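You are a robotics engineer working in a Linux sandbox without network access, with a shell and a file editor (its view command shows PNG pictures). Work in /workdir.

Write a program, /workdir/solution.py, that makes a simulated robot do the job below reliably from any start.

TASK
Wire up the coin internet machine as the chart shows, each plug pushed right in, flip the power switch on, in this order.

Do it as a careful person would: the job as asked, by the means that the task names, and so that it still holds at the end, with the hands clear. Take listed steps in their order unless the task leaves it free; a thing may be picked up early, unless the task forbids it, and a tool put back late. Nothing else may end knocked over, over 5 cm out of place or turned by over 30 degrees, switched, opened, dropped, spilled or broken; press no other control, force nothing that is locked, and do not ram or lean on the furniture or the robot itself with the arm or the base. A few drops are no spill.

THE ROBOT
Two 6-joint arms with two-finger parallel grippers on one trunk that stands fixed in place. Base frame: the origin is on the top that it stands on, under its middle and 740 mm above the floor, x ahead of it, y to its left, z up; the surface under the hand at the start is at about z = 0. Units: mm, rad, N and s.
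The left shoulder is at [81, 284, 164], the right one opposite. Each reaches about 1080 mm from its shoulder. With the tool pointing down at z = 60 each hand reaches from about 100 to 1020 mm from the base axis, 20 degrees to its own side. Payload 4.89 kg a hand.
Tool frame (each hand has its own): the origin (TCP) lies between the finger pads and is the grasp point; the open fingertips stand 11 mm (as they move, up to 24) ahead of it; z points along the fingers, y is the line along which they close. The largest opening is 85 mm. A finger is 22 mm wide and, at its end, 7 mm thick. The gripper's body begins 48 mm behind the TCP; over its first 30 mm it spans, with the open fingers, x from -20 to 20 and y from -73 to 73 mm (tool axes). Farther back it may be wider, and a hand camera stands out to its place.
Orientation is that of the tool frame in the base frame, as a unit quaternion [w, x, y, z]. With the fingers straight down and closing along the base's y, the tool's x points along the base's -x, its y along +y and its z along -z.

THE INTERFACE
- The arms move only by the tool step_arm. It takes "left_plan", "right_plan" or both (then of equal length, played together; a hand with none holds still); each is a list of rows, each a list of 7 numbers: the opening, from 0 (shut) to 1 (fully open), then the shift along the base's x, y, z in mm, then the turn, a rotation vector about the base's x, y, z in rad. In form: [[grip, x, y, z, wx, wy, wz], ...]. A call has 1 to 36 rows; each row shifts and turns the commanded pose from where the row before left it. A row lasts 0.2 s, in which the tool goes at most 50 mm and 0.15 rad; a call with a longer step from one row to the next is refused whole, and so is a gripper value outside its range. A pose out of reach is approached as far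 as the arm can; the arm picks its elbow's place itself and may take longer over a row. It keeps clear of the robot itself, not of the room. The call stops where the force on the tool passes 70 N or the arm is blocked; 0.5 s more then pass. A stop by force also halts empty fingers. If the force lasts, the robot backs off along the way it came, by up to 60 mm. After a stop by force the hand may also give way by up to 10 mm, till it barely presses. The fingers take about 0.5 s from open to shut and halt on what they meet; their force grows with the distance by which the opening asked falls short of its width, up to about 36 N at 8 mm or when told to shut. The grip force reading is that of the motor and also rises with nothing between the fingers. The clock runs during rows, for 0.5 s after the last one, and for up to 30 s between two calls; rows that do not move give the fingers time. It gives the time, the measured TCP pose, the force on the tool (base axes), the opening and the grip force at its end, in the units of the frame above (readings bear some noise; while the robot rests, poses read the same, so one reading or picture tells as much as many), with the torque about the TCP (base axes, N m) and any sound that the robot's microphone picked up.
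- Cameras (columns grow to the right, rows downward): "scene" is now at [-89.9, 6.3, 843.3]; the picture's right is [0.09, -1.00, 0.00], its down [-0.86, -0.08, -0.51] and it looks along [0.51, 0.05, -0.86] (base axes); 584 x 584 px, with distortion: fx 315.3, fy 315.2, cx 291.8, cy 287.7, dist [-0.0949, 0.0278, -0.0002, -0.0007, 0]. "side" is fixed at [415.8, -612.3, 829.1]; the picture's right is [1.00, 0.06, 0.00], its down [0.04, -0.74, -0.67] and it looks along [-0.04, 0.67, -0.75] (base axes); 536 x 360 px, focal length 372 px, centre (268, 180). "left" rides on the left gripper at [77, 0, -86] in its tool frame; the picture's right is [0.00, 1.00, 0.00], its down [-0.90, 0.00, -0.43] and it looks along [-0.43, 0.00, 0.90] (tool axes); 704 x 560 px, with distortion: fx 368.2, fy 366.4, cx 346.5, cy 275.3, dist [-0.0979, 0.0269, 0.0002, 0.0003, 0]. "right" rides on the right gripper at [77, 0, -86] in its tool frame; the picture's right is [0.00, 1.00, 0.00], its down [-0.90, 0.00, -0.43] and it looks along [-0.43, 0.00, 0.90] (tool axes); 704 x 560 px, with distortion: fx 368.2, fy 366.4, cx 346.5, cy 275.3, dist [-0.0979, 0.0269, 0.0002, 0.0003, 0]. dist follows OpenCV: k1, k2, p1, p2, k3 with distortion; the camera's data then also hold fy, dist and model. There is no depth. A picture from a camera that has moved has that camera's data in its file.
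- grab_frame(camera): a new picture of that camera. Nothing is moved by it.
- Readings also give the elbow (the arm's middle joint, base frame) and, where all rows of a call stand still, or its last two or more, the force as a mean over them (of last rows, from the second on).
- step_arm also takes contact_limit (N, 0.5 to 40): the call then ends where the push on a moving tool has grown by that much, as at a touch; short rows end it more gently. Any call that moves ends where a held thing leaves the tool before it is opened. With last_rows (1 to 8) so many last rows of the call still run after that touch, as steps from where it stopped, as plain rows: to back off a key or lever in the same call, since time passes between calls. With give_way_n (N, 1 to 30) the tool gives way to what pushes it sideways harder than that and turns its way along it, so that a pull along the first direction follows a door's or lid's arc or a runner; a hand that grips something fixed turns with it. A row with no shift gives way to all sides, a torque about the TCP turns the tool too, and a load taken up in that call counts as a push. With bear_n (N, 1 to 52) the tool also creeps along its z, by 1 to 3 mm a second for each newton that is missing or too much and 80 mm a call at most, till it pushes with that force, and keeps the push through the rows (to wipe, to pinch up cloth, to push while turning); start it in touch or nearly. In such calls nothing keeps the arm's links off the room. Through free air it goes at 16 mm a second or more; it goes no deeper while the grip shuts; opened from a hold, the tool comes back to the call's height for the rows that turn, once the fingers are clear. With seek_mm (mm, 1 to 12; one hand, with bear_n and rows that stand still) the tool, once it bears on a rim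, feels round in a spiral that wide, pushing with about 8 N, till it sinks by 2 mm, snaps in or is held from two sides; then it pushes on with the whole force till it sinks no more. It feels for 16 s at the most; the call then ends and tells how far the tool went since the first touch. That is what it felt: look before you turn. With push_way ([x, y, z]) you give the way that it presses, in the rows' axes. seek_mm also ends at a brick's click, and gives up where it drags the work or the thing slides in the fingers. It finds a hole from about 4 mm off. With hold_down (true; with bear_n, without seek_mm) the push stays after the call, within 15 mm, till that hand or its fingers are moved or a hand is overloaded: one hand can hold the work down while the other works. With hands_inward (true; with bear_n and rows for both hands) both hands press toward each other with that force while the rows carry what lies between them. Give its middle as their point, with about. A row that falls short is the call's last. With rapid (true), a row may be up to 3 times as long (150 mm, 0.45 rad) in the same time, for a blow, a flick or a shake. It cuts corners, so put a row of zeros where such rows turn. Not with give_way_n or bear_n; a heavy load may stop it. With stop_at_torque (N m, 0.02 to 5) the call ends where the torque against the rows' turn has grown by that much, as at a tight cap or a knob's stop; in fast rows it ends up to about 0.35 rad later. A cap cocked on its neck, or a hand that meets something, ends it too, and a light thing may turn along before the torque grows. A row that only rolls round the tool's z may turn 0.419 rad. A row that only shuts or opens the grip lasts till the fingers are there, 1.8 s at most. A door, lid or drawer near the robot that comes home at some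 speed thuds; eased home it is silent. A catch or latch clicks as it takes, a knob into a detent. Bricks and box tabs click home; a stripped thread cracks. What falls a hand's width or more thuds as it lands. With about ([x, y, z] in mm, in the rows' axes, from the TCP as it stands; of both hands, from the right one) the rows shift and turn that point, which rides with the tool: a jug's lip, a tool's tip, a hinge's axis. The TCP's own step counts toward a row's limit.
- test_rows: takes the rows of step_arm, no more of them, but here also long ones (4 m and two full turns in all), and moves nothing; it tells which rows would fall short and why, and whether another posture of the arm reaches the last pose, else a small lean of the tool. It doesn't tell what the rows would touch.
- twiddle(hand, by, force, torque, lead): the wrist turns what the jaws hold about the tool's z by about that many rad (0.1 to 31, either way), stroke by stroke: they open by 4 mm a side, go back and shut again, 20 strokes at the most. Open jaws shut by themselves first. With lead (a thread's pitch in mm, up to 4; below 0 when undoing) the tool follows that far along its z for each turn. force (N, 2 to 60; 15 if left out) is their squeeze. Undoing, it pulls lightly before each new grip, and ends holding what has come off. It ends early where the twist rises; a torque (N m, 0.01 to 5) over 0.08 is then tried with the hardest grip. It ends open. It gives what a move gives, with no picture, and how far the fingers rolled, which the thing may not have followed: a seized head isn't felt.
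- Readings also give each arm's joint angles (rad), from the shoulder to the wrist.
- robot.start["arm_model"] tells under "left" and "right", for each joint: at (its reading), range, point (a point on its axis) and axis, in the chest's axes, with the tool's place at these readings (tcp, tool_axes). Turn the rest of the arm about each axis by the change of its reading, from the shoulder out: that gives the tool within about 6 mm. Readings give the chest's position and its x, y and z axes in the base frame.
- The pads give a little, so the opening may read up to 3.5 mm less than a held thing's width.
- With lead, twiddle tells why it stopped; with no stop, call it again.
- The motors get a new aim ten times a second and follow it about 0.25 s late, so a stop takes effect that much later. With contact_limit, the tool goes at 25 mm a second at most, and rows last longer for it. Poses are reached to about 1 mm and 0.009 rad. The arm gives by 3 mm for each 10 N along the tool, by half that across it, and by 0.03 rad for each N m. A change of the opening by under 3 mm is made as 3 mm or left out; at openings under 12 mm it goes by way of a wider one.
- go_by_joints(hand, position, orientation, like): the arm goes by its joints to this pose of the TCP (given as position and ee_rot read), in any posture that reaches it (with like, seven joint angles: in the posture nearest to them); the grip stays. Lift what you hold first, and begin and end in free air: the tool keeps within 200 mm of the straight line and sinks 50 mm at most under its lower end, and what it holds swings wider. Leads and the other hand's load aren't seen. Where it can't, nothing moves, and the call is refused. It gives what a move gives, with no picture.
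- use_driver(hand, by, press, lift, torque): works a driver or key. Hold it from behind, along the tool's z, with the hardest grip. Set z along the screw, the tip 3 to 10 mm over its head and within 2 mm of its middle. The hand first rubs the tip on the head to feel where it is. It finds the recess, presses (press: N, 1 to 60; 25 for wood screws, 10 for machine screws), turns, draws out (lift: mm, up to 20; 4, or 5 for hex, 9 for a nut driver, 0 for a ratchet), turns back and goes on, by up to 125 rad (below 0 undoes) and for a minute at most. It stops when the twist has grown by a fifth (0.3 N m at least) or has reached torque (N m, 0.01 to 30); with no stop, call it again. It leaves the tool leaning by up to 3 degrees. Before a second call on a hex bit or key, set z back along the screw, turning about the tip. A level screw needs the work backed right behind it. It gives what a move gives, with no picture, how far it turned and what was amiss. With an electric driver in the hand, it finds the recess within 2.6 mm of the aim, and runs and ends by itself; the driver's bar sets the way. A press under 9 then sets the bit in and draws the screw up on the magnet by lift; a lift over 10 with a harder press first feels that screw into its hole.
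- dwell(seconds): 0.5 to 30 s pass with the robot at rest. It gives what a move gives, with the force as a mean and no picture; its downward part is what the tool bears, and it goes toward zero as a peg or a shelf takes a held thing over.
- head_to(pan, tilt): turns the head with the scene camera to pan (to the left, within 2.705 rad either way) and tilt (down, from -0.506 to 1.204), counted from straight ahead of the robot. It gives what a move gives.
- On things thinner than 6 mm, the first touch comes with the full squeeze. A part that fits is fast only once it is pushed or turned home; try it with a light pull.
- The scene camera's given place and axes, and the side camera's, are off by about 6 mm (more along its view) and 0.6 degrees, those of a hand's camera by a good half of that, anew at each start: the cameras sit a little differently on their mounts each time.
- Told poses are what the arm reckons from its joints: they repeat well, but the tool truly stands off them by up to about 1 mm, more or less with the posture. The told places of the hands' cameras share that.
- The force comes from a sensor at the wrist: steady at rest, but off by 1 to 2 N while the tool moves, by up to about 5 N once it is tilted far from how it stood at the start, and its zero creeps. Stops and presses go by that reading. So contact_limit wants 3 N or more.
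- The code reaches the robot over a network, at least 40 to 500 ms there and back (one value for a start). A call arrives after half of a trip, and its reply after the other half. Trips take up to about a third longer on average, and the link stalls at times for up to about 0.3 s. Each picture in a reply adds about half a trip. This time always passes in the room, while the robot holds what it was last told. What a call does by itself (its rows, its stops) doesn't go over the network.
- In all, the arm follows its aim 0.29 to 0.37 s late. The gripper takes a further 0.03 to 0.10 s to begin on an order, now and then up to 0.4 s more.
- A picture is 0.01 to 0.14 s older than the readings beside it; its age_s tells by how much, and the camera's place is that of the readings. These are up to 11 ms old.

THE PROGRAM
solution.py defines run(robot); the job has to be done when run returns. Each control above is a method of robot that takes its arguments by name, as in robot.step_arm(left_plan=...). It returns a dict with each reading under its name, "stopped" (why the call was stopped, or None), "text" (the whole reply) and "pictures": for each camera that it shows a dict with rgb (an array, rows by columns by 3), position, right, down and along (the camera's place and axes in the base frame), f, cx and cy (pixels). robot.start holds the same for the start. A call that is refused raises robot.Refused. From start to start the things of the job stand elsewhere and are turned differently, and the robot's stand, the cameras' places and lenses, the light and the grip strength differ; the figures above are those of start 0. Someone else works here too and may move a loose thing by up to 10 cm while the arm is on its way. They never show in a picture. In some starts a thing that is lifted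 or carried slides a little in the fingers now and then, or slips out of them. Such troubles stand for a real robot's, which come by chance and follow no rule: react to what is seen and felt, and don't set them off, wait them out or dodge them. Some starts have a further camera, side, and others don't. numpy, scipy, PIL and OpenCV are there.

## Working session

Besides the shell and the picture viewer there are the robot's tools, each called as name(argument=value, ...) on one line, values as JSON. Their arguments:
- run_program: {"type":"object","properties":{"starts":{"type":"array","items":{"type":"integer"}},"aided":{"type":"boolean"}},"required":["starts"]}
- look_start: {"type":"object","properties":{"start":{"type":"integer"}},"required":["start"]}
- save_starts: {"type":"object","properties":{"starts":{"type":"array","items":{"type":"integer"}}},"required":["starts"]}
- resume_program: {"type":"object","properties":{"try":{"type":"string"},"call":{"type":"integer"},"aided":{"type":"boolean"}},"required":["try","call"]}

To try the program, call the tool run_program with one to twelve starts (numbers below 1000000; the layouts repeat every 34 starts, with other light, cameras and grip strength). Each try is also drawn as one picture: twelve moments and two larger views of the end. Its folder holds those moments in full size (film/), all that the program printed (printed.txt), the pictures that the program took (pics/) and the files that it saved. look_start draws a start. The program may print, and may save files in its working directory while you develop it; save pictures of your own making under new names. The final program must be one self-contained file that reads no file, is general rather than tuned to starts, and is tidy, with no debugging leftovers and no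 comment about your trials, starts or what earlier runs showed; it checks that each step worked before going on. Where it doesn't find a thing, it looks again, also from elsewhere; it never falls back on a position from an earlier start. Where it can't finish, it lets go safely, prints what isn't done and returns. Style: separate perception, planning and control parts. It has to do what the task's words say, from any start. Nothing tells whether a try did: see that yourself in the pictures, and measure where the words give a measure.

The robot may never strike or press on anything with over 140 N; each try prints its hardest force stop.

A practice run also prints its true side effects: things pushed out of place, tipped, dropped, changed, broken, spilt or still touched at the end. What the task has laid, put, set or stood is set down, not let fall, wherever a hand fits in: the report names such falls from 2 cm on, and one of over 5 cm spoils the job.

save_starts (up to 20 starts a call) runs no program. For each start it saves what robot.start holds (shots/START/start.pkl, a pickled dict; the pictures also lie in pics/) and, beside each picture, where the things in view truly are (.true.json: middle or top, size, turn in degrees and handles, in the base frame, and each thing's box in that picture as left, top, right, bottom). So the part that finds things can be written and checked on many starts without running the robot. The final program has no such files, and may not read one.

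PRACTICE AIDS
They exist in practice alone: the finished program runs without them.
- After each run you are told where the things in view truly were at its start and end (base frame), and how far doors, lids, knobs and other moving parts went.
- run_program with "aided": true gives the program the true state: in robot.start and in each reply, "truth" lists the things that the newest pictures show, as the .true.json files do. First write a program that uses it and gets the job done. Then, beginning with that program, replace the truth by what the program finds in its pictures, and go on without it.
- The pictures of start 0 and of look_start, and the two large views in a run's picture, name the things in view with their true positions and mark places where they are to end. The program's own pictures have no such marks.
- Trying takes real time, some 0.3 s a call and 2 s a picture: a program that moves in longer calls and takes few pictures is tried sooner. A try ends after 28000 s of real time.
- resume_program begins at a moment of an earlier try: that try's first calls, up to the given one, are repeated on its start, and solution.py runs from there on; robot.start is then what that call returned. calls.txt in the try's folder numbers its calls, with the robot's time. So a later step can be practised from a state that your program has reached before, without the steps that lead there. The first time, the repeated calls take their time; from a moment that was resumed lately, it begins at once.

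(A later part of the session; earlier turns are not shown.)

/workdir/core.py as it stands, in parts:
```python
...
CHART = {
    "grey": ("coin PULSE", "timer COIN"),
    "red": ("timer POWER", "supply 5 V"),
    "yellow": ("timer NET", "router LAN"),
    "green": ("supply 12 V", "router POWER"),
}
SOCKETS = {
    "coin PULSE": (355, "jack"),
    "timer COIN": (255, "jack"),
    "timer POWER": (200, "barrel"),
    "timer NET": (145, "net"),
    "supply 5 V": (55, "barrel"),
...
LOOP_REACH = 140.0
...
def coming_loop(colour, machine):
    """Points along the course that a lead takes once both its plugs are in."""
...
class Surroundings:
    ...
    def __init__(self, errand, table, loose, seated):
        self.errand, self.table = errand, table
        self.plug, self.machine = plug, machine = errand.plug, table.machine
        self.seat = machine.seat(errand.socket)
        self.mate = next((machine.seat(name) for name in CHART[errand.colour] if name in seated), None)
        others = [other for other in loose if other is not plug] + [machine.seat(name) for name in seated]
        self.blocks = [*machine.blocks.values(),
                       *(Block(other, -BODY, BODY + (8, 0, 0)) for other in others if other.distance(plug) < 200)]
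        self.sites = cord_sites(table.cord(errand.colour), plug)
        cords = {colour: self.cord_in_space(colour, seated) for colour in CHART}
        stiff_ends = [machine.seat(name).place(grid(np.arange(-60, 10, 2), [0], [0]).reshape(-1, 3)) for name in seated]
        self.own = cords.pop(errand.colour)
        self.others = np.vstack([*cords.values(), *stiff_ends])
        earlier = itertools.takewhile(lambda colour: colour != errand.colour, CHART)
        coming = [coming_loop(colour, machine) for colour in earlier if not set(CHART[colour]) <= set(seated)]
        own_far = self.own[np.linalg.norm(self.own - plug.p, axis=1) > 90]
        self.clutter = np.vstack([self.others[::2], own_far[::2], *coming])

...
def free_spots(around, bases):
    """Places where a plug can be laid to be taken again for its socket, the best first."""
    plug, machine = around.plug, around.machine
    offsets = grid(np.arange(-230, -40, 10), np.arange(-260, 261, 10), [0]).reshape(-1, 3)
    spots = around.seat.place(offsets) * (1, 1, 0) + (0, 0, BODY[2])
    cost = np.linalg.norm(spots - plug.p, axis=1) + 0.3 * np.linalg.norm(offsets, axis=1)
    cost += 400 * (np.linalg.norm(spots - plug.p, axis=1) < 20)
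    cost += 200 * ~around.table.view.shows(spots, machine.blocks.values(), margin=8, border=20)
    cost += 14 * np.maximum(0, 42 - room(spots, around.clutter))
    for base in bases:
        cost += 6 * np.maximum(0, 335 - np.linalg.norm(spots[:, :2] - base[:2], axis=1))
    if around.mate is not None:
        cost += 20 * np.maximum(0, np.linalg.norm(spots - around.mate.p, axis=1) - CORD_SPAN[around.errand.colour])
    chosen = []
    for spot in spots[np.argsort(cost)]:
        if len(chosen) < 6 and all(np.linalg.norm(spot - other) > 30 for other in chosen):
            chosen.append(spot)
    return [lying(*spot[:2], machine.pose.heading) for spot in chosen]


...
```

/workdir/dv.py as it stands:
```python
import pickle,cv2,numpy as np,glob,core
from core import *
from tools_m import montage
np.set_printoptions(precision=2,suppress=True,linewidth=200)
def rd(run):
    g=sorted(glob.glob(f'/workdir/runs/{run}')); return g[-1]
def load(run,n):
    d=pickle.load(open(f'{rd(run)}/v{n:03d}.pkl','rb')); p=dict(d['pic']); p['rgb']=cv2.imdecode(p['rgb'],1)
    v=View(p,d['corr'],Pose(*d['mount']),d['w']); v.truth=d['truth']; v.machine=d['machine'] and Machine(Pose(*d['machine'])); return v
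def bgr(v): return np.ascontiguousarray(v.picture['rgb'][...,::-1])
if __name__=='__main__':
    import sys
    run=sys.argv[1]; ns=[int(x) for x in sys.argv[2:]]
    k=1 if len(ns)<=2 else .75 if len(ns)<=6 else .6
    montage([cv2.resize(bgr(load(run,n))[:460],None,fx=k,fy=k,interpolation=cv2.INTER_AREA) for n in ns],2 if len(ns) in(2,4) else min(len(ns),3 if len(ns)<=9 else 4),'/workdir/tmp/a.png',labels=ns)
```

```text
   plug to free spot 15 1.875 1.8 28.0 False 6.8 [0. 0. 0.] [342.63 240.2    7.  ]
   plug to free spot 15 1.875 1.8 28.0 False 6.8 [0. 0. 0.] [182.59 110.24   7.  ]
   time 0.2
009_start4 30 yellow [372.32 135.69   7.  ] 48 timer NET False sites [(array([351., 111.]), 47), (array([342., 102.]), 45), (array([333.,  93.]), 46), (array([324.,  84.]), 44), (array([315.,  76.]), 43), (array([307.,  66.]), 51), (array([300.,  56.]), 64)]
   cord to free spot 0 0 -1.5 22.0 False 12.6 [-32.18  -0.32   0.  ] [362.58  70.19   7.  ]
   cord to free spot 0 0 -1.5 22.0 False 12.6 [-32.18  -0.32   0.  ] [232.58  60.23   7.  ]
   cord to free spot 0 0 -1.5 22.0 False 12.6 [-32.18  -0.32   0.  ] [342.57  40.2    7.  ]
   cord to free spot 0 0 -1.5 22.0 False 12.6 [-32.18  -0.32   0.  ] [232.57  30.23   7.  ]
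   time 0.2
009_start4 32 yellow [384.76 149.72   7.  ] 56 timer NET False sites [(array([368., 124.]), 58), (array([361., 114.]), 53), (array([353., 103.]), 54), (array([345.,  93.]), 49), (array([337.,  84.]), 47), (array([329.,  75.]), 54), (array([322.,  64.]), 67)]
   cord to free spot 0 0 -1.5 22.0 False 13.8 [-56.24   0.81   0.  ] [362.57  50.19   7.  ]
   cord to free spot 0 0 -1.5 22.0 False 13.8 [-56.24   0.81   0.  ] [232.58  60.23   7.  ]
   cord to free spot 0 0 -1.5 22.0 False 13.8 [-56.24   0.81   0.  ] [232.57  30.23   7.  ]
   cord to free spot 0 0 -1.5 22.0 False 13.8 [-56.24   0.81   0.  ] [362.58  80.19   7.  ]
   time 0.2
009_start4 41 yellow [371.6  149.06   7.  ] 56 timer NET False sites [(array([354., 123.]), 55), (array([347., 113.]), 53), (array([339., 103.]), 53), (array([331.,  93.]), 51), (array([322.,  83.]), 49), (array([315.,  73.]), 58), (array([309.,  63.]), 68)]
   cord to free spot 0 0 -1.5 22.0 False 13.2 [-43.45   0.5    0.  ] [362.58  70.19   7.  ]
   cord to free spot 0 0 -1.5 22.0 False 13.2 [-43.45   0.5    0.  ] [242.58  70.22   7.  ]
   cord to free spot 0 0 -1.5 22.0 False 13.2 [-43.45   0.5    0.  ] [242.57  30.22   7.  ]
   cord to free spot 0 0 -1.5 22.0 False 13.2 [-43.45   0.5    0.  ] [212.57  50.23   7.  ]
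   time 0.2
009_start27 33 yellow [365.99 141.37   7.  ] 55 timer NET False sites [(array([348., 115.]), 53), (array([339., 104.]), 51), (array([331.,  94.]), 51), (array([323.,  85.]), 45), (array([315.,  77.]), 48), (array([307.,  66.]), 57), (array([301.,  54.]), 67)]
   cord to free spot 0 0 -1.5 22.0 False 13.3 [-45.66   0.77   0.  ] [363.99  70.07   7.  ]
   cord to free spot 0 0 -1.5 22.0 False 13.3 [-45.66   0.77   0.  ] [234.01  59.77   7.  ]
   cord to free spot 0 0 -1.5 22.0 False 13.3 [-45.66   0.77   0.  ] [344.06  40.02   7.  ]
   cord to free spot 0 0 -1.5 22.0 False 13.3 [-45.66   0.77   0.  ] [234.1   19.77   7.  ]
   time 0.3
009_start27 35 yellow [365.89 139.1    7.  ] 56 timer NET False sites [(array([348., 112.]), 56), (array([341., 103.]), 53), (array([333.,  93.]), 53), (array([325.,  83.]), 46), (array([316.,  74.]), 46), (array([308.,  64.]), 54), (array([301.,  53.]), 68)]
   cord to free spot 0 0 -1.5 22.0 False 13.2 [-43.61   0.48   0.  ] [363.99  70.07   7.  ]
   cord to free spot 0 0 -1.5 22.0 False 13.2 [-43.61   0.48   0.  ] [234.01  59.77   7.  ]
   cord to free spot 0 0 -1.5 22.0 False 13.2 [-43.61   0.48   0.  ] [344.06  40.02   7.  ]
   cord to free spot 0 0 -1.5 22.0 False 13.2 [-43.61   0.48   0.  ] [244.13   9.79   7.  ]
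   time 0.2
009_start27 40 yellow [374.15 126.82   7.  ] 49 timer NET False sites [(array([353., 103.]), 48), (array([344.,  93.]), 47), (array([336.,  84.]), 46), (array([327.,  75.]), 41), (array([317.,  66.]), 43), (array([309.,  58.]), 49), (array([302.,  48.]), 65)]
   cord to free spot 0 0 -1.5 22.0 False 12.6 [-32.1   -0.23   0.  ] [363.99  70.07   7.  ]
   cord to free spot 0 0 -1.5 22.0 False 12.6 [-32.1   -0.23   0.  ] [243.99  69.79   7.  ]
   cord to free spot 0 0 -1.5 22.0 False 12.6 [-32.1   -0.23   0.  ] [244.08  29.79   7.  ]
   cord to free spot 0 0 -1.5 22.0 False 12.6 [-32.1   -0.23   0.  ] [214.03  49.72   7.  ]
   time 0.2
009_start9 10 red [243.   167.36   7.  ] -19 timer POWER True sites [(array([213., 178.]), -22), (array([202., 183.]), -22), (array([190., 188.]), -24), (array([178., 193.]), -19), (array([166., 196.]), -13), (array([155., 197.]), -1), (array([141., 196.]), 15)]
   plug to free spot 0 0.0 5.2 28.0 False 6.8 [0. 0. 0.] [222.83 123.95   7.  ]
   plug to free spot 0 0.0 5.2 28.0 False 6.8 [0. 0. 0.] [252.95  94.06   7.  ]
   plug to free spot -15 -1.875 5.2 28.0 False 7.5 [0. 0. 0.] [222.83 123.95   7.  ]
   plug to free spot -15 -1.875 5.2 28.0 False 7.5 [0. 0. 0.] [252.95  94.06   7.  ]
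   time 0.2
```

```bash
cd /workdir && python - <<'E'
s=open('core.py').read()
def rep(a,b,cnt=1):
    global s
    assert s.count(a)>=1,a
    s=s.replace(a,b,cnt)
rep('''    for base in bases:
        cost += 6''','''    own = SOCKETS[around.errand.socket][0]
    for leg in (SOCKETS[name][0] - own for colour in around.earlier for name in CHART[colour]):
        cost += 300 * ((offsets[:, 0] > -LOOP_REACH) & (offsets[:, 1] / leg > 1))
    for base in bases:
        cost += 6''')
rep('''        earlier = itertools.takewhile(lambda colour: colour != errand.colour, CHART)
        coming = [coming_loop(colour, machine) for colour in earlier if not set(CHART[colour]) <= set(seated)]
''','''        self.earlier = list(CHART)[:list(CHART).index(errand.colour)]
        coming = [coming_loop(colour, machine) for colour in self.earlier if not set(CHART[colour]) <= set(seated)]
''')
open('core.py','w').write(s)
E
python t_plan.py | sed -n 7,11p | cut -c1-150
```

```text
009_start4 22 yellow [372.8  145.22   7.  ] -1 timer NET True sites [(array([341., 146.]), -5), (array([327., 147.]), -3), (array([314., 147.]), 0), (
   plug to free spot 0 0.0 1.8 28.0 False 6.0 [0. 0. 0.] [182.59 110.24   7.  ]
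   plug to free spot 0 0.0 1.8 28.0 False 6.0 [0. 0. 0.] [362.58  70.19   7.  ]
   plug to free spot 15 1.875 1.8 28.0 False 6.8 [0. 0. 0.] [182.59 110.24   7.  ]
   plug to free spot 15 1.875 1.8 28.0 False 6.8 [0. 0. 0.] [362.58  70.19   7.  ]
```

run_program(starts=[0,2,4,7,9,10,12,14,21,25,27,28], aided=true)

```text
start 0: the program ran to its end; ended at 804 s after 543 calls; force stops 2, the hardest at 148 N; side effects: none; picture: runs/010_start0/film.png
truly, at the start (base frame, mm): grey lead middle [276.0, 329.0, 3.0]; grey plug middle [389.0, 346.0, 7.0], turned -116.0 degrees; grey plug middle [331.0, 229.0, 7.0], turned -116.0 degrees; red lead middle [204.0, 242.0, 4.0]; red plug middle [287.0, 322.0, 7.0], turned -83.0 degrees; red plug middle [303.0, 183.0, 7.0], turned -83.0 degrees; yellow lead middle [234.0, 67.0, 3.0]; yellow plug middle [373.0, 176.0, 7.0], turned -106.0 degrees; yellow plug middle [307.0, -54.0, 7.0], turned -106.0 degrees; green lead middle [240.0, -209.0, 3.0]; green plug middle [335.0, -111.0, 7.0], turned -88.0 degrees; green plug middle [341.0, -301.0, 7.0], turned -88.0 degrees; power switch middle [463.0, -7.0, 100.0], turned to -25.0 degrees (shut -25.0, open 25.0); wiring chart middle [667.0, 67.0, 163.0], turned -89.0 degrees
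truly, at the end (base frame, mm): grey lead middle [323.0, 290.0, 24.0]; grey plug middle [416.0, 340.0, 40.0], turned -90.0 degrees; grey plug middle [416.0, 240.0, 40.0], turned -90.0 degrees; red lead middle [348.0, 126.0, 84.0]; red plug middle [413.0, 39.0, 40.0], turned 93.0 degrees; red plug middle [412.0, 186.0, 41.0], turned 88.0 degrees; yellow lead middle [398.0, 93.0, 89.0]; yellow plug middle [415.0, 130.0, 40.0], turned 90.0 degrees; yellow plug middle [376.0, 116.0, 22.0], turned 87.0 degrees; green lead middle [240.0, -209.0, 3.0]; green plug middle [335.0, -111.0, 7.0], turned -88.0 degrees; green plug middle [341.0, -301.0, 7.0], turned -88.0 degrees; power switch middle [463.0, -7.0, 100.0], turned to -25.0 degrees (shut -25.0, open 25.0)
truly, parts that move: power switch turns from -25 (shut) to 25 (open) degrees: -25 at the start, -25 to -25 on the way, -25 at the end
t=803 real=1190 | no grasp reaches the yellow plug. | no grasp reaches the yellow plug. | no grasp reaches the yellow plug. | no grasp reaches the yellow plug. | no grasp reaches the yellow plug. | no grasp reaches the yellow plug. | no grasp reaches the yellow plug. | no grasp reaches the yellow plug. | no grasp reaches the yellow plug. | no grasp reaches the yellow plug. | no grasp reaches the yellow plug. | no grasp reaches the yellow plug. | Stopping: the yellow lead could not be plugged in. | Not done: yellow plug into router LAN, green plug into supply 12 V, green plug into router POWER, power switch on

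start 2: the program ran to its end; ended at 783 s after 602 calls; force stops 0; side effects: none; picture: runs/010_start2/film.png
truly, at the start (base frame, mm): grey lead middle [254.0, 438.0, 3.0]; grey plug middle [368.0, 441.0, 7.0], turned -124.0 degrees; grey plug middle [295.0, 333.0, 7.0], turned -124.0 degrees; red lead middle [289.0, 259.0, 6.0]; red plug middle [390.0, 335.0, 7.0], turned -98.0 degrees; red plug middle [370.0, 197.0, 7.0], turned -98.0 degrees; yellow lead middle [260.0, -36.0, 3.0]; yellow plug middle [364.0, 84.0, 7.0], turned -90.0 degrees; yellow plug middle [363.0, -156.0, 7.0], turned -90.0 degrees; green lead middle [178.0, -231.0, 3.0]; green plug middle [313.0, -212.0, 7.0], turned -126.0 degrees; green plug middle [201.0, -366.0, 7.0], turned -126.0 degrees; power switch middle [463.0, -57.0, 100.0], turned to -25.0 degrees (shut -25.0, open 25.0); wiring chart middle [676.0, 4.0, 163.0], turned -90.0 degrees
truly, at the end (base frame, mm): grey lead middle [324.0, 240.0, 23.0]; grey plug middle [416.0, 290.0, 40.0], turned -90.0 degrees; grey plug middle [416.0, 190.0, 40.0], turned -90.0 degrees; red lead middle [325.0, 47.0, 25.0]; red plug middle [414.0, 135.0, 40.0], turned -90.0 degrees; red plug middle [414.0, -10.0, 40.0], turned -90.0 degrees; yellow lead middle [326.0, -65.0, 16.0]; yellow plug middle [415.0, 80.0, 40.0], turned -90.0 degrees; yellow plug middle [415.0, -210.0, 40.0], turned -90.0 degrees; green lead middle [330.0, -192.0, 24.0]; green plug middle [414.0, -65.0, 40.0], turned -90.0 degrees; green plug middle [414.0, -320.0, 40.0], turned -90.0 degrees; power switch middle [463.0, -73.0, 100.0], turned to 24.9 degrees (shut -25.0, open 25.0)
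truly, parts that move: power switch turns from -25 (shut) to 25 (open) degrees: -25 at the start, -25 to 24.9 on the way, 24.9 at the end
t=783 real=969 aside-shift-red | aside-shift-red | the fingers meet something beside the plug. | aside-shift-red | the fingers meet something beside the plug. | aside-drag-red | shift-grey | aside-shift-yellow | drag-red | aside-shift-green | shift-green | The machine is wired up and switched on.

start 4: the program ran to its end; ended at 536 s after 383 calls; force stops 0; side effects: none; picture: runs/010_start4/film.png
truly, at the start (base frame, mm): grey lead middle [270.0, 299.0, 3.0]; grey plug middle [381.0, 323.0, 7.0], turned -112.0 degrees; grey plug middle [332.0, 203.0, 7.0], turned -112.0 degrees; red lead middle [196.0, 33.0, 4.0]; red plug middle [269.0, 123.0, 7.0], turned -76.0 degrees; red plug middle [303.0, -13.0, 7.0], turned -77.0 degrees; yellow lead middle [267.0, 29.0, 3.0]; yellow plug middle [375.0, 145.0, 7.0], turned -92.0 degrees; yellow plug middle [367.0, -95.0, 7.0], turned -92.0 degrees; green lead middle [318.0, -365.0, 3.0]; green plug middle [350.0, -232.0, 7.0], turned -58.0 degrees; green plug middle [452.0, -393.0, 7.0], turned -58.0 degrees; power switch middle [463.0, -57.0, 100.0], turned to -25.0 degrees (shut -25.0, open 25.0); wiring chart middle [671.0, 32.0, 163.0], turned -88.0 degrees
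truly, at the end (base frame, mm): grey lead middle [324.0, 240.0, 23.0]; grey plug middle [416.0, 290.0, 40.0], turned -90.0 degrees; grey plug middle [416.0, 190.0, 40.0], turned -90.0 degrees; red lead middle [324.0, 62.0, 24.0]; red plug middle [414.0, 135.0, 40.0], turned -90.0 degrees; red plug middle [414.0, -10.0, 40.0], turned -89.0 degrees; yellow lead middle [326.0, -63.0, 15.0]; yellow plug middle [415.0, 80.0, 40.0], turned -90.0 degrees; yellow plug middle [415.0, -210.0, 40.0], turned -90.0 degrees; green lead middle [331.0, -193.0, 21.0]; green plug middle [414.0, -65.0, 40.0], turned -90.0 degrees; green plug middle [414.0, -320.0, 40.0], turned -90.0 degrees; power switch middle [463.0, -73.0, 100.0], turned to 24.9 degrees (shut -25.0, open 25.0)
truly, parts that move: power switch turns from -25 (shut) to 25 (open) degrees: -25 at the start, -25 to 24.9 on the way, 24.9 at the end
t=536 real=706 the lead is held back. | aside-shift-yellow | aside-shift-green | drag-green | The machine is wired up and switched on.

start 7: the program ran to its end; ended at 874 s after 623 calls; force stops 0; side effects: none; picture: runs/010_start7/film.png
truly, at the start (base frame, mm): grey lead middle [137.0, 216.0, 3.0]; grey plug middle [201.0, 311.0, 7.0], turned -69.0 degrees; grey plug middle [247.0, 189.0, 7.0], turned -69.0 degrees; red lead middle [167.0, 52.0, 3.0]; red plug middle [258.0, 123.0, 7.0], turned -89.0 degrees; red plug middle [260.0, -17.0, 7.0], turned -89.0 degrees; yellow lead middle [245.0, 61.0, 3.0]; yellow plug middle [351.0, 179.0, 7.0], turned -91.0 degrees; yellow plug middle [347.0, -61.0, 7.0], turned -91.0 degrees; green lead middle [175.0, -208.0, 3.0]; green plug middle [281.0, -122.0, 7.0], turned -95.0 degrees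; green plug middle [263.0, -311.0, 7.0], turned -95.0 degrees; power switch middle [463.0, -57.0, 100.0], turned to -25.0 degrees (shut -25.0, open 25.0); wiring chart middle [667.0, 20.0, 163.0], turned -90.0 degrees
truly, at the end (base frame, mm): grey lead middle [328.0, 231.0, 20.0]; grey plug middle [416.0, 290.0, 40.0], turned 47.0 degrees; grey plug middle [416.0, 190.0, 40.0], turned -90.0 degrees; red lead middle [324.0, 63.0, 22.0]; red plug middle [414.0, 135.0, 40.0], turned -90.0 degrees; red plug middle [413.0, -10.0, 39.0], turned -90.0 degrees; yellow lead middle [326.0, -63.0, 16.0]; yellow plug middle [415.0, 80.0, 40.0], turned -89.0 degrees; yellow plug middle [415.0, -210.0, 40.0], turned -90.0 degrees; green lead middle [331.0, -193.0, 21.0]; green plug middle [414.0, -65.0, 40.0], turned -89.0 degrees; green plug middle [414.0, -320.0, 40.0], turned -90.0 degrees; power switch middle [463.0, -73.0, 100.0], turned to 24.9 degrees (shut -25.0, open 25.0)
truly, parts that move: power switch turns from -25 (shut) to 25 (open) degrees: -25 at the start, -25 to 24.9 on the way, 24.9 at the end
t=874 real=1105 aside-shift-yellow | shift-grey | shift-grey | blocked | the grey plug does not go into coin PULSE. | shift-grey | nosnap | aside-shift-green | shift-green | repush coin PULSE | The machine is wired up and switched on.

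start 9: the program ran to its end; ended at 756 s after 527 calls; force stops 0; side effects: none; picture: runs/010_start9/film.png
truly, at the start (base frame, mm): grey lead middle [263.0, 219.0, 3.0]; grey plug middle [316.0, 305.0, 7.0], turned -59.0 degrees; grey plug middle [383.0, 194.0, 7.0], turned -59.0 degrees; red lead middle [133.0, 134.0, 3.0]; red plug middle [243.0, 168.0, 7.0], turned -110.0 degrees; red plug middle [195.0, 37.0, 7.0], turned -110.0 degrees; yellow lead middle [219.0, -115.0, 3.0]; yellow plug middle [326.0, 2.0, 7.0], turned -92.0 degrees; yellow plug middle [319.0, -238.0, 7.0], turned -92.0 degrees; green lead middle [273.0, -419.0, 3.0]; green plug middle [310.0, -288.0, 7.0], turned -60.0 degrees; green plug middle [406.0, -452.0, 7.0], turned -60.0 degrees; power switch middle [413.0, -107.0, 100.0], turned to -25.0 degrees (shut -25.0, open 25.0); wiring chart middle [617.0, -30.0, 163.0], turned -90.0 degrees
truly, at the end (base frame, mm): grey lead middle [277.0, 209.0, 24.0]; grey plug middle [366.0, 240.0, 40.0], turned -90.0 degrees; grey plug middle [366.0, 140.0, 40.0], turned -90.0 degrees; red lead middle [274.0, 13.0, 24.0]; red plug middle [364.0, 85.0, 40.0], turned -90.0 degrees; red plug middle [364.0, -60.0, 40.0], turned -90.0 degrees; yellow lead middle [279.0, -128.0, 18.0]; yellow plug middle [365.0, 30.0, 40.0], turned -90.0 degrees; yellow plug middle [365.0, -260.0, 40.0], turned -90.0 degrees; green lead middle [281.0, -233.0, 20.0]; green plug middle [364.0, -115.0, 40.0], turned -90.0 degrees; green plug middle [364.0, -370.0, 40.0], turned -90.0 degrees; power switch middle [413.0, -123.0, 100.0], turned to 24.9 degrees (shut -25.0, open 25.0)
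truly, parts that move: power switch turns from -25 (shut) to 25 (open) degrees: -25 at the start, -25 to 24.9 on the way, 24.9 at the end
t=756 real=898 aside-shift-red | drag-grey | the grey plug has slid in the fingers. | shift-grey | aside-shift-green | drag-green | The machine is wired up and switched on.

start 10: the program ran to its end; ended at 517 s after 475 calls; force stops 0; side effects: none; picture: runs/010_start10/film.png
truly, at the start (base frame, mm): grey lead middle [150.0, 206.0, 3.0]; grey plug middle [205.0, 305.0, 7.0], turned -64.0 degrees; grey plug middle [263.0, 189.0, 7.0], turned -64.0 degrees; red lead middle [271.0, 211.0, 3.0]; red plug middle [357.0, 288.0, 7.0], turned -85.0 degrees; red plug middle [368.0, 148.0, 7.0], turned -85.0 degrees; yellow lead middle [242.0, -42.0, 3.0]; yellow plug middle [340.0, 83.0, 7.0], turned -87.0 degrees; yellow plug middle [352.0, -157.0, 7.0], turned -87.0 degrees; green lead middle [293.0, -401.0, 3.0]; green plug middle [366.0, -287.0, 7.0], turned -77.0 degrees; green plug middle [409.0, -472.0, 7.0], turned -77.0 degrees; power switch middle [463.0, -57.0, 100.0], turned to -25.0 degrees (shut -25.0, open 25.0); wiring chart middle [667.0, 20.0, 163.0], turned -90.0 degrees
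truly, at the end (base frame, mm): grey lead middle [330.0, 225.0, 23.0]; grey plug middle [416.0, 290.0, 40.0], turned -86.0 degrees; grey plug middle [416.0, 190.0, 40.0], turned -89.0 degrees; red lead middle [332.0, 84.0, 32.0]; red plug middle [414.0, -10.0, 40.0], turned 73.0 degrees; red plug middle [414.0, 135.0, 40.0], turned 89.0 degrees; yellow lead middle [326.0, -65.0, 16.0]; yellow plug middle [415.0, 80.0, 40.0], turned -90.0 degrees; yellow plug middle [415.0, -210.0, 40.0], turned -90.0 degrees; green lead middle [330.0, -192.0, 24.0]; green plug middle [414.0, -65.0, 40.0], turned -90.0 degrees; green plug middle [414.0, -320.0, 40.0], turned -90.0 degrees; power switch middle [463.0, -73.0, 100.0], turned to 24.9 degrees (shut -25.0, open 25.0)
truly, parts that move: power switch turns from -25 (shut) to 25 (open) degrees: -25 at the start, -25 to 24.9 on the way, 24.9 at the end
t=517 real=736 aside-shift-red | shift-grey | The machine is wired up and switched on.

start 12: the program ran to its end; ended at 644 s after 444 calls; force stops 0; side effects: none; picture: runs/010_start12/film.png
truly, at the start (base frame, mm): grey lead middle [222.0, 395.0, 3.0]; grey plug middle [334.0, 415.0, 7.0], turned -115.0 degrees; grey plug middle [279.0, 297.0, 7.0], turned -115.0 degrees; red lead middle [246.0, 27.0, 4.0]; red plug middle [305.0, 127.0, 7.0], turned -68.0 degrees; red plug middle [358.0, -4.0, 7.0], turned -67.0 degrees; yellow lead middle [241.0, 68.0, 3.0]; yellow plug middle [377.0, 154.0, 7.0], turned -102.0 degrees; yellow plug middle [307.0, -74.0, 7.0], turned -108.0 degrees; green lead middle [324.0, -443.0, 3.0]; green plug middle [348.0, -309.0, 7.0], turned -54.0 degrees; green plug middle [459.0, -463.0, 7.0], turned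 -54.0 degrees; power switch middle [463.0, -57.0, 100.0], turned to -25.0 degrees (shut -25.0, open 25.0); wiring chart middle [674.0, 27.0, 163.0], turned -88.0 degrees
truly, at the end (base frame, mm): grey lead middle [324.0, 240.0, 23.0]; grey plug middle [416.0, 290.0, 40.0], turned -90.0 degrees; grey plug middle [416.0, 190.0, 40.0], turned -90.0 degrees; red lead middle [325.0, 63.0, 19.0]; red plug middle [414.0, 135.0, 40.0], turned -90.0 degrees; red plug middle [414.0, -10.0, 40.0], turned -90.0 degrees; yellow lead middle [325.0, -63.0, 19.0]; yellow plug middle [415.0, 80.0, 40.0], turned -90.0 degrees; yellow plug middle [415.0, -210.0, 40.0], turned -90.0 degrees; green lead middle [329.0, -192.0, 24.0]; green plug middle [414.0, -65.0, 40.0], turned -90.0 degrees; green plug middle [414.0, -320.0, 40.0], turned -90.0 degrees; power switch middle [463.0, -73.0, 100.0], turned to 24.9 degrees (shut -25.0, open 25.0)
truly, parts that move: power switch turns from -25 (shut) to 25 (open) degrees: -25 at the start, -25 to 24.9 on the way, 24.9 at the end
t=644 real=796 aside-shift-yellow | shift-grey | no grasp reaches the yellow plug. | drag-green | The machine is wired up and switched on.

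start 14: the program ran to its end; ended at 683 s after 847 calls; force stops 0; side effects: none; picture: runs/010_start14/film.png
truly, at the start (base frame, mm): grey lead middle [203.0, 297.0, 4.0]; grey plug middle [309.0, 336.0, 7.0], turned -105.0 degrees; grey plug middle [276.0, 210.0, 7.0], turned -105.0 degrees; red lead middle [211.0, 206.0, 3.0]; red plug middle [304.0, 274.0, 7.0], turned -91.0 degrees; red plug middle [302.0, 134.0, 7.0], turned -91.0 degrees; yellow lead middle [209.0, -55.0, 3.0]; yellow plug middle [297.0, 77.0, 7.0], turned -83.0 degrees; yellow plug middle [328.0, -161.0, 7.0], turned -83.0 degrees; green lead middle [131.0, -196.0, 4.0]; green plug middle [262.0, -150.0, 7.0], turned -114.0 degrees; green plug middle [179.0, -322.0, 7.0], turned -114.0 degrees; power switch middle [463.0, -57.0, 100.0], turned to -25.0 degrees (shut -25.0, open 25.0); wiring chart middle [665.0, 78.0, 163.0], turned -90.0 degrees
truly, at the end (base frame, mm): grey lead middle [322.0, 239.0, 22.0]; grey plug middle [416.0, 290.0, 40.0], turned -90.0 degrees; grey plug middle [413.0, 190.0, 40.0], turned -89.0 degrees; red lead middle [397.0, 116.0, 30.0]; red plug middle [418.0, 111.0, 14.0], turned 170.0 degrees; red plug middle [414.0, -10.0, 40.0], turned -90.0 degrees; yellow lead middle [197.0, -82.0, 3.0]; yellow plug middle [280.0, -21.0, 7.0], turned -119.0 degrees; yellow plug middle [328.0, -161.0, 7.0], turned -83.0 degrees; green lead middle [130.0, -197.0, 4.0]; green plug middle [261.0, -150.0, 7.0], turned -112.0 degrees; green plug middle [179.0, -322.0, 7.0], turned -114.0 degrees; power switch middle [463.0, -57.0, 100.0], turned to -25.0 degrees (shut -25.0, open 25.0)
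truly, parts that move: power switch turns from -25 (shut) to 25 (open) degrees: -25 at the start, -25 to -25 on the way, -25 at the end
t=683 real=883 s held back. | the lead is held back. | shift-red | no grasp reaches the red plug. | no grasp reaches the red plug. | no grasp reaches the red plug. | no grasp reaches the red plug. | no grasp reaches the red plug. | no grasp reaches the red plug. | no grasp reaches the red plug. | no grasp reaches the red plug. | no grasp reaches the red plug. | no grasp reaches the red plug. | Stopping: the red lead could not be plugged in. | Not done: red plug into timer POWER, yellow plug into timer NET, yellow plug into router LAN, green plug into supply 12 V, green plug into router POWER, power switch on

start 21: the program ran to its end; ended at 770 s after 479 calls; force stops 0; side effects: none; picture: runs/010_start21/film.png
truly, at the start (base frame, mm): grey lead middle [235.0, 206.0, 3.0]; grey plug middle [308.0, 294.0, 7.0], turned -75.0 degrees; grey plug middle [341.0, 168.0, 7.0], turned -75.0 degrees; red lead middle [211.0, 188.0, 4.0]; red plug middle [313.0, 236.0, 7.0], turned -104.0 degrees; red plug middle [287.0, 98.0, 7.0], turned -101.0 degrees; yellow lead middle [220.0, -19.0, 3.0]; yellow plug middle [359.0, 76.0, 7.0], turned -107.0 degrees; yellow plug middle [289.0, -154.0, 7.0], turned -107.0 degrees; green lead middle [237.0, -421.0, 3.0]; green plug middle [253.0, -285.0, 7.0], turned -51.0 degrees; green plug middle [373.0, -433.0, 7.0], turned -51.0 degrees; power switch middle [463.0, -57.0, 100.0], turned to -25.0 degrees (shut -25.0, open 25.0); wiring chart middle [665.0, 18.0, 163.0], turned -89.0 degrees
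truly, at the end (base frame, mm): grey lead middle [324.0, 240.0, 22.0]; grey plug middle [416.0, 290.0, 40.0], turned -90.0 degrees; grey plug middle [416.0, 190.0, 40.0], turned -90.0 degrees; red lead middle [324.0, 63.0, 25.0]; red plug middle [414.0, 135.0, 40.0], turned -90.0 degrees; red plug middle [414.0, -10.0, 40.0], turned -90.0 degrees; yellow lead middle [324.0, -74.0, 15.0]; yellow plug middle [415.0, 80.0, 40.0], turned -90.0 degrees; yellow plug middle [415.0, -210.0, 40.0], turned -90.0 degrees; green lead middle [329.0, -193.0, 24.0]; green plug middle [413.0, -65.0, 39.0], turned -90.0 degrees; green plug middle [414.0, -320.0, 40.0], turned -90.0 degrees; power switch middle [463.0, -73.0, 100.0], turned to 24.9 degrees (shut -25.0, open 25.0)
truly, parts that move: power switch turns from -25 (shut) to 25 (open) degrees: -25 at the start, -25 to 24.9 on the way, 24.9 at the end
t=770 real=902 aside-shift-red | shift-grey | shift-grey | blocked | the red plug does not go into timer POWER. | shift-green | The machine is wired up and switched on.

start 25: the program ran to its end; ended at 532 s after 357 calls; force stops 0; side effects: none; picture: runs/010_start25/film.png
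truly, at the start (base frame, mm): grey lead middle [291.0, 259.0, 3.0]; grey plug middle [386.0, 321.0, 7.0], turned -92.0 degrees; grey plug middle [381.0, 191.0, 7.0], turned -92.0 degrees; red lead middle [193.0, 97.0, 4.0]; red plug middle [287.0, 164.0, 7.0], turned -92.0 degrees; red plug middle [282.0, 24.0, 7.0], turned -92.0 degrees; yellow lead middle [241.0, 70.0, 3.0]; yellow plug middle [378.0, 151.0, 7.0], turned -108.0 degrees; yellow plug middle [303.0, -77.0, 7.0], turned -108.0 degrees; green lead middle [346.0, -382.0, 3.0]; green plug middle [374.0, -249.0, 7.0], turned -56.0 degrees; green plug middle [480.0, -406.0, 7.0], turned -56.0 degrees; power switch middle [463.0, -57.0, 100.0], turned to -25.0 degrees (shut -25.0, open 25.0); wiring chart middle [672.0, 6.0, 163.0], turned -90.0 degrees
truly, at the end (base frame, mm): grey lead middle [324.0, 240.0, 22.0]; grey plug middle [416.0, 290.0, 40.0], turned -90.0 degrees; grey plug middle [416.0, 190.0, 40.0], turned -90.0 degrees; red lead middle [324.0, 63.0, 23.0]; red plug middle [414.0, 135.0, 40.0], turned -90.0 degrees; red plug middle [414.0, -10.0, 40.0], turned -90.0 degrees; yellow lead middle [327.0, -62.0, 15.0]; yellow plug middle [415.0, 80.0, 40.0], turned -90.0 degrees; yellow plug middle [415.0, -210.0, 40.0], turned -90.0 degrees; green lead middle [330.0, -193.0, 23.0]; green plug middle [414.0, -65.0, 40.0], turned -90.0 degrees; green plug middle [414.0, -320.0, 40.0], turned -90.0 degrees; power switch middle [463.0, -73.0, 100.0], turned to 24.9 degrees (shut -25.0, open 25.0)
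truly, parts that move: power switch turns from -25 (shut) to 25 (open) degrees: -25 at the start, -25 to 24.9 on the way, 24.9 at the end
t=532 real=676 aside-shift-yellow | drag-green | The machine is wired up and switched on.

start 27: the program ran to its end; ended at 678 s after 647 calls; force stops 0; side effects: none; picture: runs/010_start27/film.png
truly, at the start (base frame, mm): grey lead middle [182.0, 247.0, 3.0]; grey plug middle [262.0, 328.0, 7.0], turned -80.0 degrees; grey plug middle [285.0, 200.0, 7.0], turned -80.0 degrees; red lead middle [160.0, 60.0, 3.0]; red plug middle [227.0, 155.0, 7.0], turned -72.0 degrees; red plug middle [269.0, 21.0, 7.0], turned -72.0 degrees; yellow lead middle [274.0, 48.0, 3.0]; yellow plug middle [371.0, 172.0, 7.0], turned -87.0 degrees; yellow plug middle [383.0, -67.0, 7.0], turned -87.0 degrees; green lead middle [122.0, -147.0, 3.0]; green plug middle [256.0, -123.0, 7.0], turned -124.0 degrees; green plug middle [150.0, -280.0, 7.0], turned -124.0 degrees; power switch middle [463.0, -57.0, 100.0], turned to -25.0 degrees (shut -25.0, open 25.0); wiring chart middle [667.0, 20.0, 163.0], turned -90.0 degrees
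truly, at the end (base frame, mm): grey lead middle [324.0, 239.0, 23.0]; grey plug middle [416.0, 290.0, 40.0], turned -90.0 degrees; grey plug middle [416.0, 190.0, 40.0], turned -90.0 degrees; red lead middle [324.0, 62.0, 24.0]; red plug middle [414.0, 135.0, 40.0], turned -90.0 degrees; red plug middle [414.0, -10.0, 40.0], turned -90.0 degrees; yellow lead middle [326.0, -64.0, 15.0]; yellow plug middle [415.0, 80.0, 40.0], turned -90.0 degrees; yellow plug middle [415.0, -210.0, 40.0], turned -90.0 degrees; green lead middle [330.0, -192.0, 24.0]; green plug middle [414.0, -65.0, 40.0], turned -90.0 degrees; green plug middle [414.0, -320.0, 40.0], turned -89.0 degrees; power switch middle [463.0, -73.0, 100.0], turned to 24.9 degrees (shut -25.0, open 25.0)
truly, parts that move: power switch turns from -25 (shut) to 25 (open) degrees: -25 at the start, -25 to 24.9 on the way, 24.9 at the end
t=678 real=845 aside-shift-yellow | shift-grey | the lead is held back. | shift-grey | the lead is held back. | drag-grey | shift-green | The machine is wired up and switched on.

start 28: the program ran to its end; ended at 592 s after 434 calls; force stops 0; side effects: none; picture: runs/010_start28/film.png
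truly, at the start (base frame, mm): grey lead middle [276.0, 249.0, 3.0]; grey plug middle [382.0, 291.0, 7.0], turned -103.0 degrees; grey plug middle [353.0, 165.0, 7.0], turned -104.0 degrees; red lead middle [199.0, 184.0, 4.0]; red plug middle [295.0, 247.0, 7.0], turned -94.0 degrees; red plug middle [286.0, 107.0, 7.0], turned -95.0 degrees; yellow lead middle [209.0, 15.0, 4.0]; yellow plug middle [258.0, 165.0, 7.0], turned -66.0 degrees; yellow plug middle [352.0, -50.0, 7.0], turned -65.0 degrees; green lead middle [216.0, -287.0, 3.0]; green plug middle [334.0, -221.0, 7.0], turned -105.0 degrees; green plug middle [285.0, -404.0, 7.0], turned -105.0 degrees; power switch middle [463.0, -57.0, 100.0], turned to -25.0 degrees (shut -25.0, open 25.0); wiring chart middle [660.0, 30.0, 163.0], turned -90.0 degrees
truly, at the end (base frame, mm): grey lead middle [324.0, 240.0, 24.0]; grey plug middle [416.0, 290.0, 40.0], turned -90.0 degrees; grey plug middle [416.0, 190.0, 40.0], turned -90.0 degrees; red lead middle [326.0, 65.0, 19.0]; red plug middle [413.0, 135.0, 39.0], turned -90.0 degrees; red plug middle [414.0, -10.0, 40.0], turned -90.0 degrees; yellow lead middle [324.0, -64.0, 19.0]; yellow plug middle [415.0, 80.0, 40.0], turned -89.0 degrees; yellow plug middle [415.0, -209.0, 40.0], turned -91.0 degrees; green lead middle [331.0, -192.0, 21.0]; green plug middle [414.0, -65.0, 40.0], turned -90.0 degrees; green plug middle [414.0, -320.0, 40.0], turned -90.0 degrees; power switch middle [463.0, -73.0, 100.0], turned to 24.9 degrees (shut -25.0, open 25.0)
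truly, parts that move: power switch turns from -25 (shut) to 25 (open) degrees: -25 at the start, -25 to 24.9 on the way, 24.9 at the end
t=592 real=776 aside-shift-red | shift-red | aside-shift-green | shift-yellow | the lead is held back. | shift-green | The machine is wired up and switched on.
```

```bash
cd /workdir && cat > lg.sh <<'E'
#!/bin/bash
grep -v "  push \|nudge\|test:\|fit sockets\|  hole\|loose" /workdir/runs/$1/log.txt | sed -e 's/ tool-told.*//' -e 's/stopped in row \([0-9]*\) (.* hand): the force on the tool changed by as much.*/touch row \1/' -e 's/plug to socket/DIRECT/; s/plug to free spot/SHIFT/; s/cord to free spot/DRAG/; s/site \[0. 0.\] //; s/spot None //' | cut -c1-${2:-190}
E
chmod +x lg.sh; ./lg.sh 010_start0 | grep -v "view\|gap " | sed -n 4,200p | grep -v "no grasp" | head -100; ./lg.sh 010_start0 | grep "GRASP" | cut -c1-150
```

```text
  33.0 c22  calib [-2.5  0.4 -5.4] [-1.1  3.8 -2.8] [427.2 -15.2  -0. ] 0.12
  49.4 c33  calib [ 1.  -1.4 -3.5] [-0.8  0.7 -0.7] [427.3 -15.   -0. ] 0.12
  70.6 c56    held fit red d [-0.4 -0.3  0. ] q0.93 TRUE d[ 0.8  0.4 -0. ] h-0 tilt89 z[0.0, 15.0]
  70.6 c56    took red w 16.0 plug in tool [-0.  -0.3 20.8] F [ 0.3 -0.1 -0.8] z 27.7
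 108.3 c73    held fit grey d [-0.2 -0.   0. ] q0.73 TRUE d[1.  0.5 0. ] h-0 tilt90 z[0.0, 14.0]
 108.3 c73    took grey w 16.0 plug in tool [-2.2 -0.  21. ] F [ 0.6 -0.5  0.4] z 27.4
 114.6 c75    held fit grey d [0.6 0.2 0. ] q0.59 TRUE d[-0.3 -0.1  0.2] h0 tilt90 z[32.0, 47.0]
 133.6 c87     step: left_ heard: snap
 138.3 c90    pushed True snap True
 148.4 c98  PRINT Trying again: the grey plug is not where it was.
 156.1 c104 PRINT Trying again: the grey plug is not where it was.
 169.5 c114   held fit grey d [ 0.1 -0.3  0. ] q0.79 TRUE d[ 0.9  0.  -0. ] h0 tilt90 z[0.0, 14.0]
 169.5 c114   took grey w 16.0 plug in tool [-0.  -0.3 18.5] F [ 0.6 -0.1  0.3] z 25.7
 192.8 c127   held fit grey d [-0.4  0.   0. ] q0.83 TRUE d[-0.2  0.5  1. ] h-0 tilt85 z[-1.0, 18.0]
 192.8 c127   took grey w 16.0 plug in tool [-1.8  0.  21.7] F [ 0.7 -0.8  1. ] z 27.3
 199.1 c129   held fit grey d [-0.5  0.1 -0. ] q0.70 TRUE d[ 0.1 -0.2  0.9] h-0 tilt85 z[32.0, 51.0]
 224.7 c145    step: left_ heard: snap
 227.8 c147   pushed True snap True
 247.6 c162   held fit yellow d [-0.7 -0.1  0. ] q0.91 TRUE d[ 1.3  0.6 -0. ] h-0 tilt90 z[0.0, 14.0]
 247.6 c162   took yellow w 16.0 plug in tool [ 0.9 -0.1 18.8] F [ 0.4 -0.2  0.2] z 25.9
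 273.1 c175   held fit red d [-0.6 -0.3  0. ] q0.93 TRUE d[0.6 0.8 0. ] h180 tilt90 z[0.0, 14.0]
 273.1 c175   took red w 16.0 plug in tool [-2.  -0.3 22.1] F [ 0.9 -0.6  1. ] z 27.9
 281.4 c177   held fit red d [0.2 0.1 0. ] q0.93 TRUE d[ 0.9  0.3 -0. ] h180 tilt90 z[33.0, 47.0]
 296.0 c186    step: left_ heard: snap
 302.3 c190   pushed True snap True
 319.7 c201    step: left_ stops so far: 1, the hardest at 148 N | stopped in row 2 (left hand): the force on the tool passed its limit at 148 N (the readings are from after the stop); the c
 319.7 c202   held fit red d [8.9 0.1 0. ] q0.92 TRUE d[ 0.8  0.4 -0. ] h-179 tilt90 z[0.0, 14.0]
 319.7 c202   took red w 16.0 plug in tool [-9.2  0.1 32.1] F [-1.7  0.7  6. ] z 35.4
 328.6 c203    step: left_ stops so far: 1, the hardest at 148 N
 328.6 c204   held fit red d [ 0.2 -0.1 -0. ] q0.92 TRUE d[ 0.6 -0.   0.4] h-179 tilt90 z[34.0, 48.0]
 330.7 c205    step: left_ stops so far: 1, the hardest at 148 N
 332.1 c206    step: left_ stops so far: 1, the hardest at 148 N
 333.7 c207    step: left_ stops so far: 1, the hardest at 148 N
 335.2 c208    step: left_ stops so far: 1, the hardest at 148 N
 336.9 c209    step: left_ stops so far: 1, the hardest at 148 N
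 338.4 c210    step: left_ stops so far: 1, the hardest at 148 N
 340.1 c211    step: left_ stops so far: 1, the hardest at 148 N
 341.6 c212    step: left_ stops so far: 1, the hardest at 148 N
 343.2 c213    step: left_ stops so far: 1, the hardest at 148 N
 344.8 c214    step: left_ heard: snap | stops so far: 1, the hardest at 148 N
 346.3 c215    step: left_ stops so far: 1, the hardest at 148 N
 347.9 c216    step: left_ stops so far: 1, the hardest at 148 N
 349.5 c217    step: left_ stops so far: 1, the hardest at 148 N
 351.0 c218    step: left_ stops so far: 1, the hardest at 148 N
 352.6 c219    step: left_ stops so far: 1, the hardest at 148 N
 354.1 c220    step: left_ stops so far: 1, the hardest at 148 N
 355.7 c221    step: left_ stops so far: 1, the hardest at 148 N
 355.7 c221   pushed True snap True
 357.3 c222    step: left_ stops so far: 1, the hardest at 148 N
 359.1 c223    step: left_ stops so far: 1, the hardest at 148 N
 363.2 c225    step: left_ stops so far: 1, the hardest at 148 N
 367.1 c227    step: right stops so far: 1, the hardest at 148 N
 372.0 c230    step: right stops so far: 1, the hardest at 148 N
 376.1 c232    step: left_ stops so far: 1, the hardest at 148 N
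 380.9 c235    step: left_ stops so far: 1, the hardest at 148 N
 382.6 c236    step: left_ stops so far: 1, the hardest at 148 N
 385.0 c237    step: left_ stops so far: 1, the hardest at 148 N | touch row 7
 386.4 c238    step: left_ stops so far: 1, the hardest at 148 N
 387.9 c239    step: left_ stops so far: 1, the hardest at 148 N
 387.9 c239   took yellow w 2.8 plug in tool [-87.6 -49.7  17.9] F [ 0.6 -0.1  0.6] z 25.2
 392.9 c240    step: left_ stops so far: 1, the hardest at 148 N | touch row 7
 394.7 c241    step: left_ stops so far: 1, the hardest at 148 N
 396.7 c242    step: left_ stops so far: 1, the hardest at 148 N
 396.7 c242 PRINT Trying again: the lead is held back.
 398.7 c244    step: left_ stops so far: 2, the hardest at 148 N | stopped in row 5 (left hand): the force on the tool passed its limit at 79 N (the readings are from after the stop); the co
 398.7 c244 PRINT Trying again: the left arm stopped short.
 400.8 c246    step: left_ stops so far: 2, the hardest at 148 N
 404.9 c249    step: left_ stops so far: 2, the hardest at 148 N
 406.7 c250    step: left_ stops so far: 2, the hardest at 148 N
 409.1 c251    step: left_ stops so far: 2, the hardest at 148 N | touch row 7
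 410.4 c252    step: left_ stops so far: 2, the hardest at 148 N
 412.0 c253    step: left_ stops so far: 2, the hardest at 148 N
 412.0 c253   took yellow w 1.6 plug in tool [-63.5 -19.7  18.7] F [ 0.5 -0.1  0.6] z 25.4
 416.6 c254    step: left_ stops so far: 2, the hardest at 148 N
 418.2 c255    step: left_ stops so far: 2, the hardest at 148 N
 420.3 c256    step: left_ stops so far: 2, the hardest at 148 N
 423.2 c258    step: left_ stops so far: 2, the hardest at 148 N
 426.3 c261    step: left_ stops so far: 2, the hardest at 148 N
 434.1 c264    step: left_ stops so far: 2, the hardest at 148 N
 436.3 c266    step: left_ stops so far: 2, the hardest at 148 N
 438.6 c267    step: left_ stops so far: 2, the hardest at 148 N
 440.2 c268    step: left_ stops so far: 2, the hardest at 148 N
 440.2 c269   held fit yellow d [ 0.9 -0.5  0. ] q0.74 TRUE d[-1.3  0.5 14. ] h1 tilt47 z[-2.0, 44.0]
 440.2 c269   took yellow w 16.0 plug in tool [-3.2 -0.5 22.8] F [ 0.  -0.8  1.4] z 28.9
 452.4 c270    step: left_ stops so far: 2, the hardest at 148 N
 454.3 c271    step: left_ stops so far: 2, the hardest at 148 N
 456.4 c272    step: left_ stops so far: 2, the hardest at 148 N
 458.7 c274    step: left_ stops so far: 2, the hardest at 148 N
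 462.9 c277    step: left_ stops so far: 2, the hardest at 148 N
 465.1 c279    step: left_ stops so far: 2, the hardest at 148 N
 467.5 c280    step: left_ stops so far: 2, the hardest at 148 N
 469.1 c281    step: left_ stops so far: 2, the hardest at 148 N
 469.1 c282   held fit yellow d [ 1.9 -0.1  0. ] q0.59 TRUE d[-1.1  0.3  0. ] h-0 tilt90 z[0.0, 14.0]
 469.1 c282   took yellow w 16.0 plug in tool [-4.3 -0.1 22.5] F [ 0.9 -0.6  1.2] z 27.2
 482.1 c283    step: left_ stops so far: 2, the hardest at 148 N
 482.1 c284   held fit yellow d [-2.4 -0.   0. ] q0.93 TRUE d[1.2 0.1 0.2] h-0 tilt90 z[34.0, 48.0]
 494.9 c285    step: left_ stops so far: 2, the hardest at 148 N
 496.5 c286    step: left_ stops so far: 2, the hardest at 148 N
 498.1 c287    step: left_ stops so far: 2, the hardest at 148 N
 500.3 c288    step: left_ stops so far: 2, the hardest at 148 N
  58.0 c50  GRASP red [286.2 321.4] 7 -> timer POWER ASIDE left SHIFT lean -15 slide -1.875 gap 1.8 open 28.0  cost 6.8 spot [333.  124.8] TRUE d[0.8 
  96.3 c67  GRASP grey [385.8 346.2] -26 -> coin PULSE  left DIRECT lean 10 slide -2 gap 1.8 open 28.0  cost 0.5 TRUE d[1.  1.2 0. ] h0 tilt90 z[0.0, 
 144.1 c96  GRASP grey [326.9 228.8] -14 -> timer COIN  left DIRECT lean 15 slide -2 gap 1.8 open 28.0  cost 0.0 TRUE d[0.9 1.  0. ] h-1 tilt90 z[0.0,
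 151.9 c102 GRASP grey [327.  228.6] -15 -> timer COIN  left DIRECT lean 15 slide -2 gap 1.8 open 28.0  cost 4.5 TRUE d[0.8 1.2 0. ] h0 tilt90 z[0.0, 
 159.5 c108 GRASP grey [326.5 228.9] -15 -> timer COIN  left SHIFT lean 0 slide 0.0 gap 1.8 open 28.0  cost 6.0 spot [352.8 229.8] TRUE d[1.3 1.  0. ]
 182.8 c121 GRASP grey [352.9 230. ] -0 -> timer COIN  left DIRECT lean 15 slide -2 gap 1.8 open 28.0  cost 0.0 TRUE d[1.1 0.1 1. ] h-1 tilt84 z[-1.0,
 237.8 c156 GRASP yellow [370.6 176.5] -15 -> timer NET ASIDE left SHIFT lean 0 slide 0.0 gap 1.8 open 28.0  cost 6.0 spot [363.   99.8] TRUE d[0.9 0.
 262.9 c169 GRASP red [302.7 163.1] -10 -> timer POWER  left DIRECT lean 15 slide -2 gap 1.8 open 28.0  cost 0.0 TRUE d[0.1 0.9 0. ] h-180 tilt90 z[0.
 308.7 c196 GRASP red [311.3 111.4] 14 -> supply 5 V  left DIRECT lean 15 slide -2 gap 5.2 open 28.0  cost 0.8 TRUE d[0.8 0.4 0. ] h179 tilt90 z[0.0, 
 376.1 c234 GRASP yellow [403. -11.] -106 -> timer NET  left DRAG lean 0 slide 0 gap -1.5 open 22.0  cost 16.0 site [-72.6 -69.4] spot [273.2  -0.4] T
 400.8 c248 GRASP yellow [393.   11.4] -74 -> timer NET  left DRAG lean 0 slide 0 gap -1.5 open 22.0  cost 18.8 site [-60.  -28.3] spot [363.  109.8] 
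 426.3 c263 GRASP yellow [398.2   2.1] -147 -> timer NET  left SHIFT lean -30 slide -3.75 gap 1.8 open 28.0  cost 7.5 spot [243.3 -60.4] TRUE d[-1.3  
 458.7 c276 GRASP yellow [305.2 -57. ] -27 -> timer NET  left DIRECT lean 15 slide -2 gap 1.8 open 28.0  cost 0.0 TRUE d[0.1 0.8 0. ] h-1 tilt90 z[0.0
 507.7 c325 GRASP yellow [257.  -15.5] 127 -> timer NET  left SHIFT lean 0 slide 0.0 gap 5.2 open 28.0  cost 6.8 spot [273.2  -0.4] TRUE d[ 4.1 -0.7  
 530.3 c380 GRASP yellow [257.3 -15.6] 127 -> timer NET  left SHIFT lean -15 slide -1.875 gap 5.2 open 28.0  cost 12.1 spot [273.2  -0.4] TRUE d[ 4.4 
 558.6 c423 GRASP yellow [257.3 -15.5] 128 -> timer NET  left DRAG lean 0 slide 0 gap -1.5 open 22.0  cost 12.7 site [11.5 31.5] spot [273.2  -0.4] TR
 596.3 c435 GRASP yellow [252.8   1.2] 22 -> timer NET  left DIRECT lean 15 slide -2 gap 1.8 open 28.0  cost 0.0 TRUE d[5.1 0.3 0. ] h174 tilt90 z[0.0
 651.2 c464 GRASP yellow [225.  -26.1] -126 -> router LAN  right DIRECT lean 15 slide -2 gap 1.8 open 28.0  cost 0.0 TRUE d[-204.5   39.9   15. ] h-57
```

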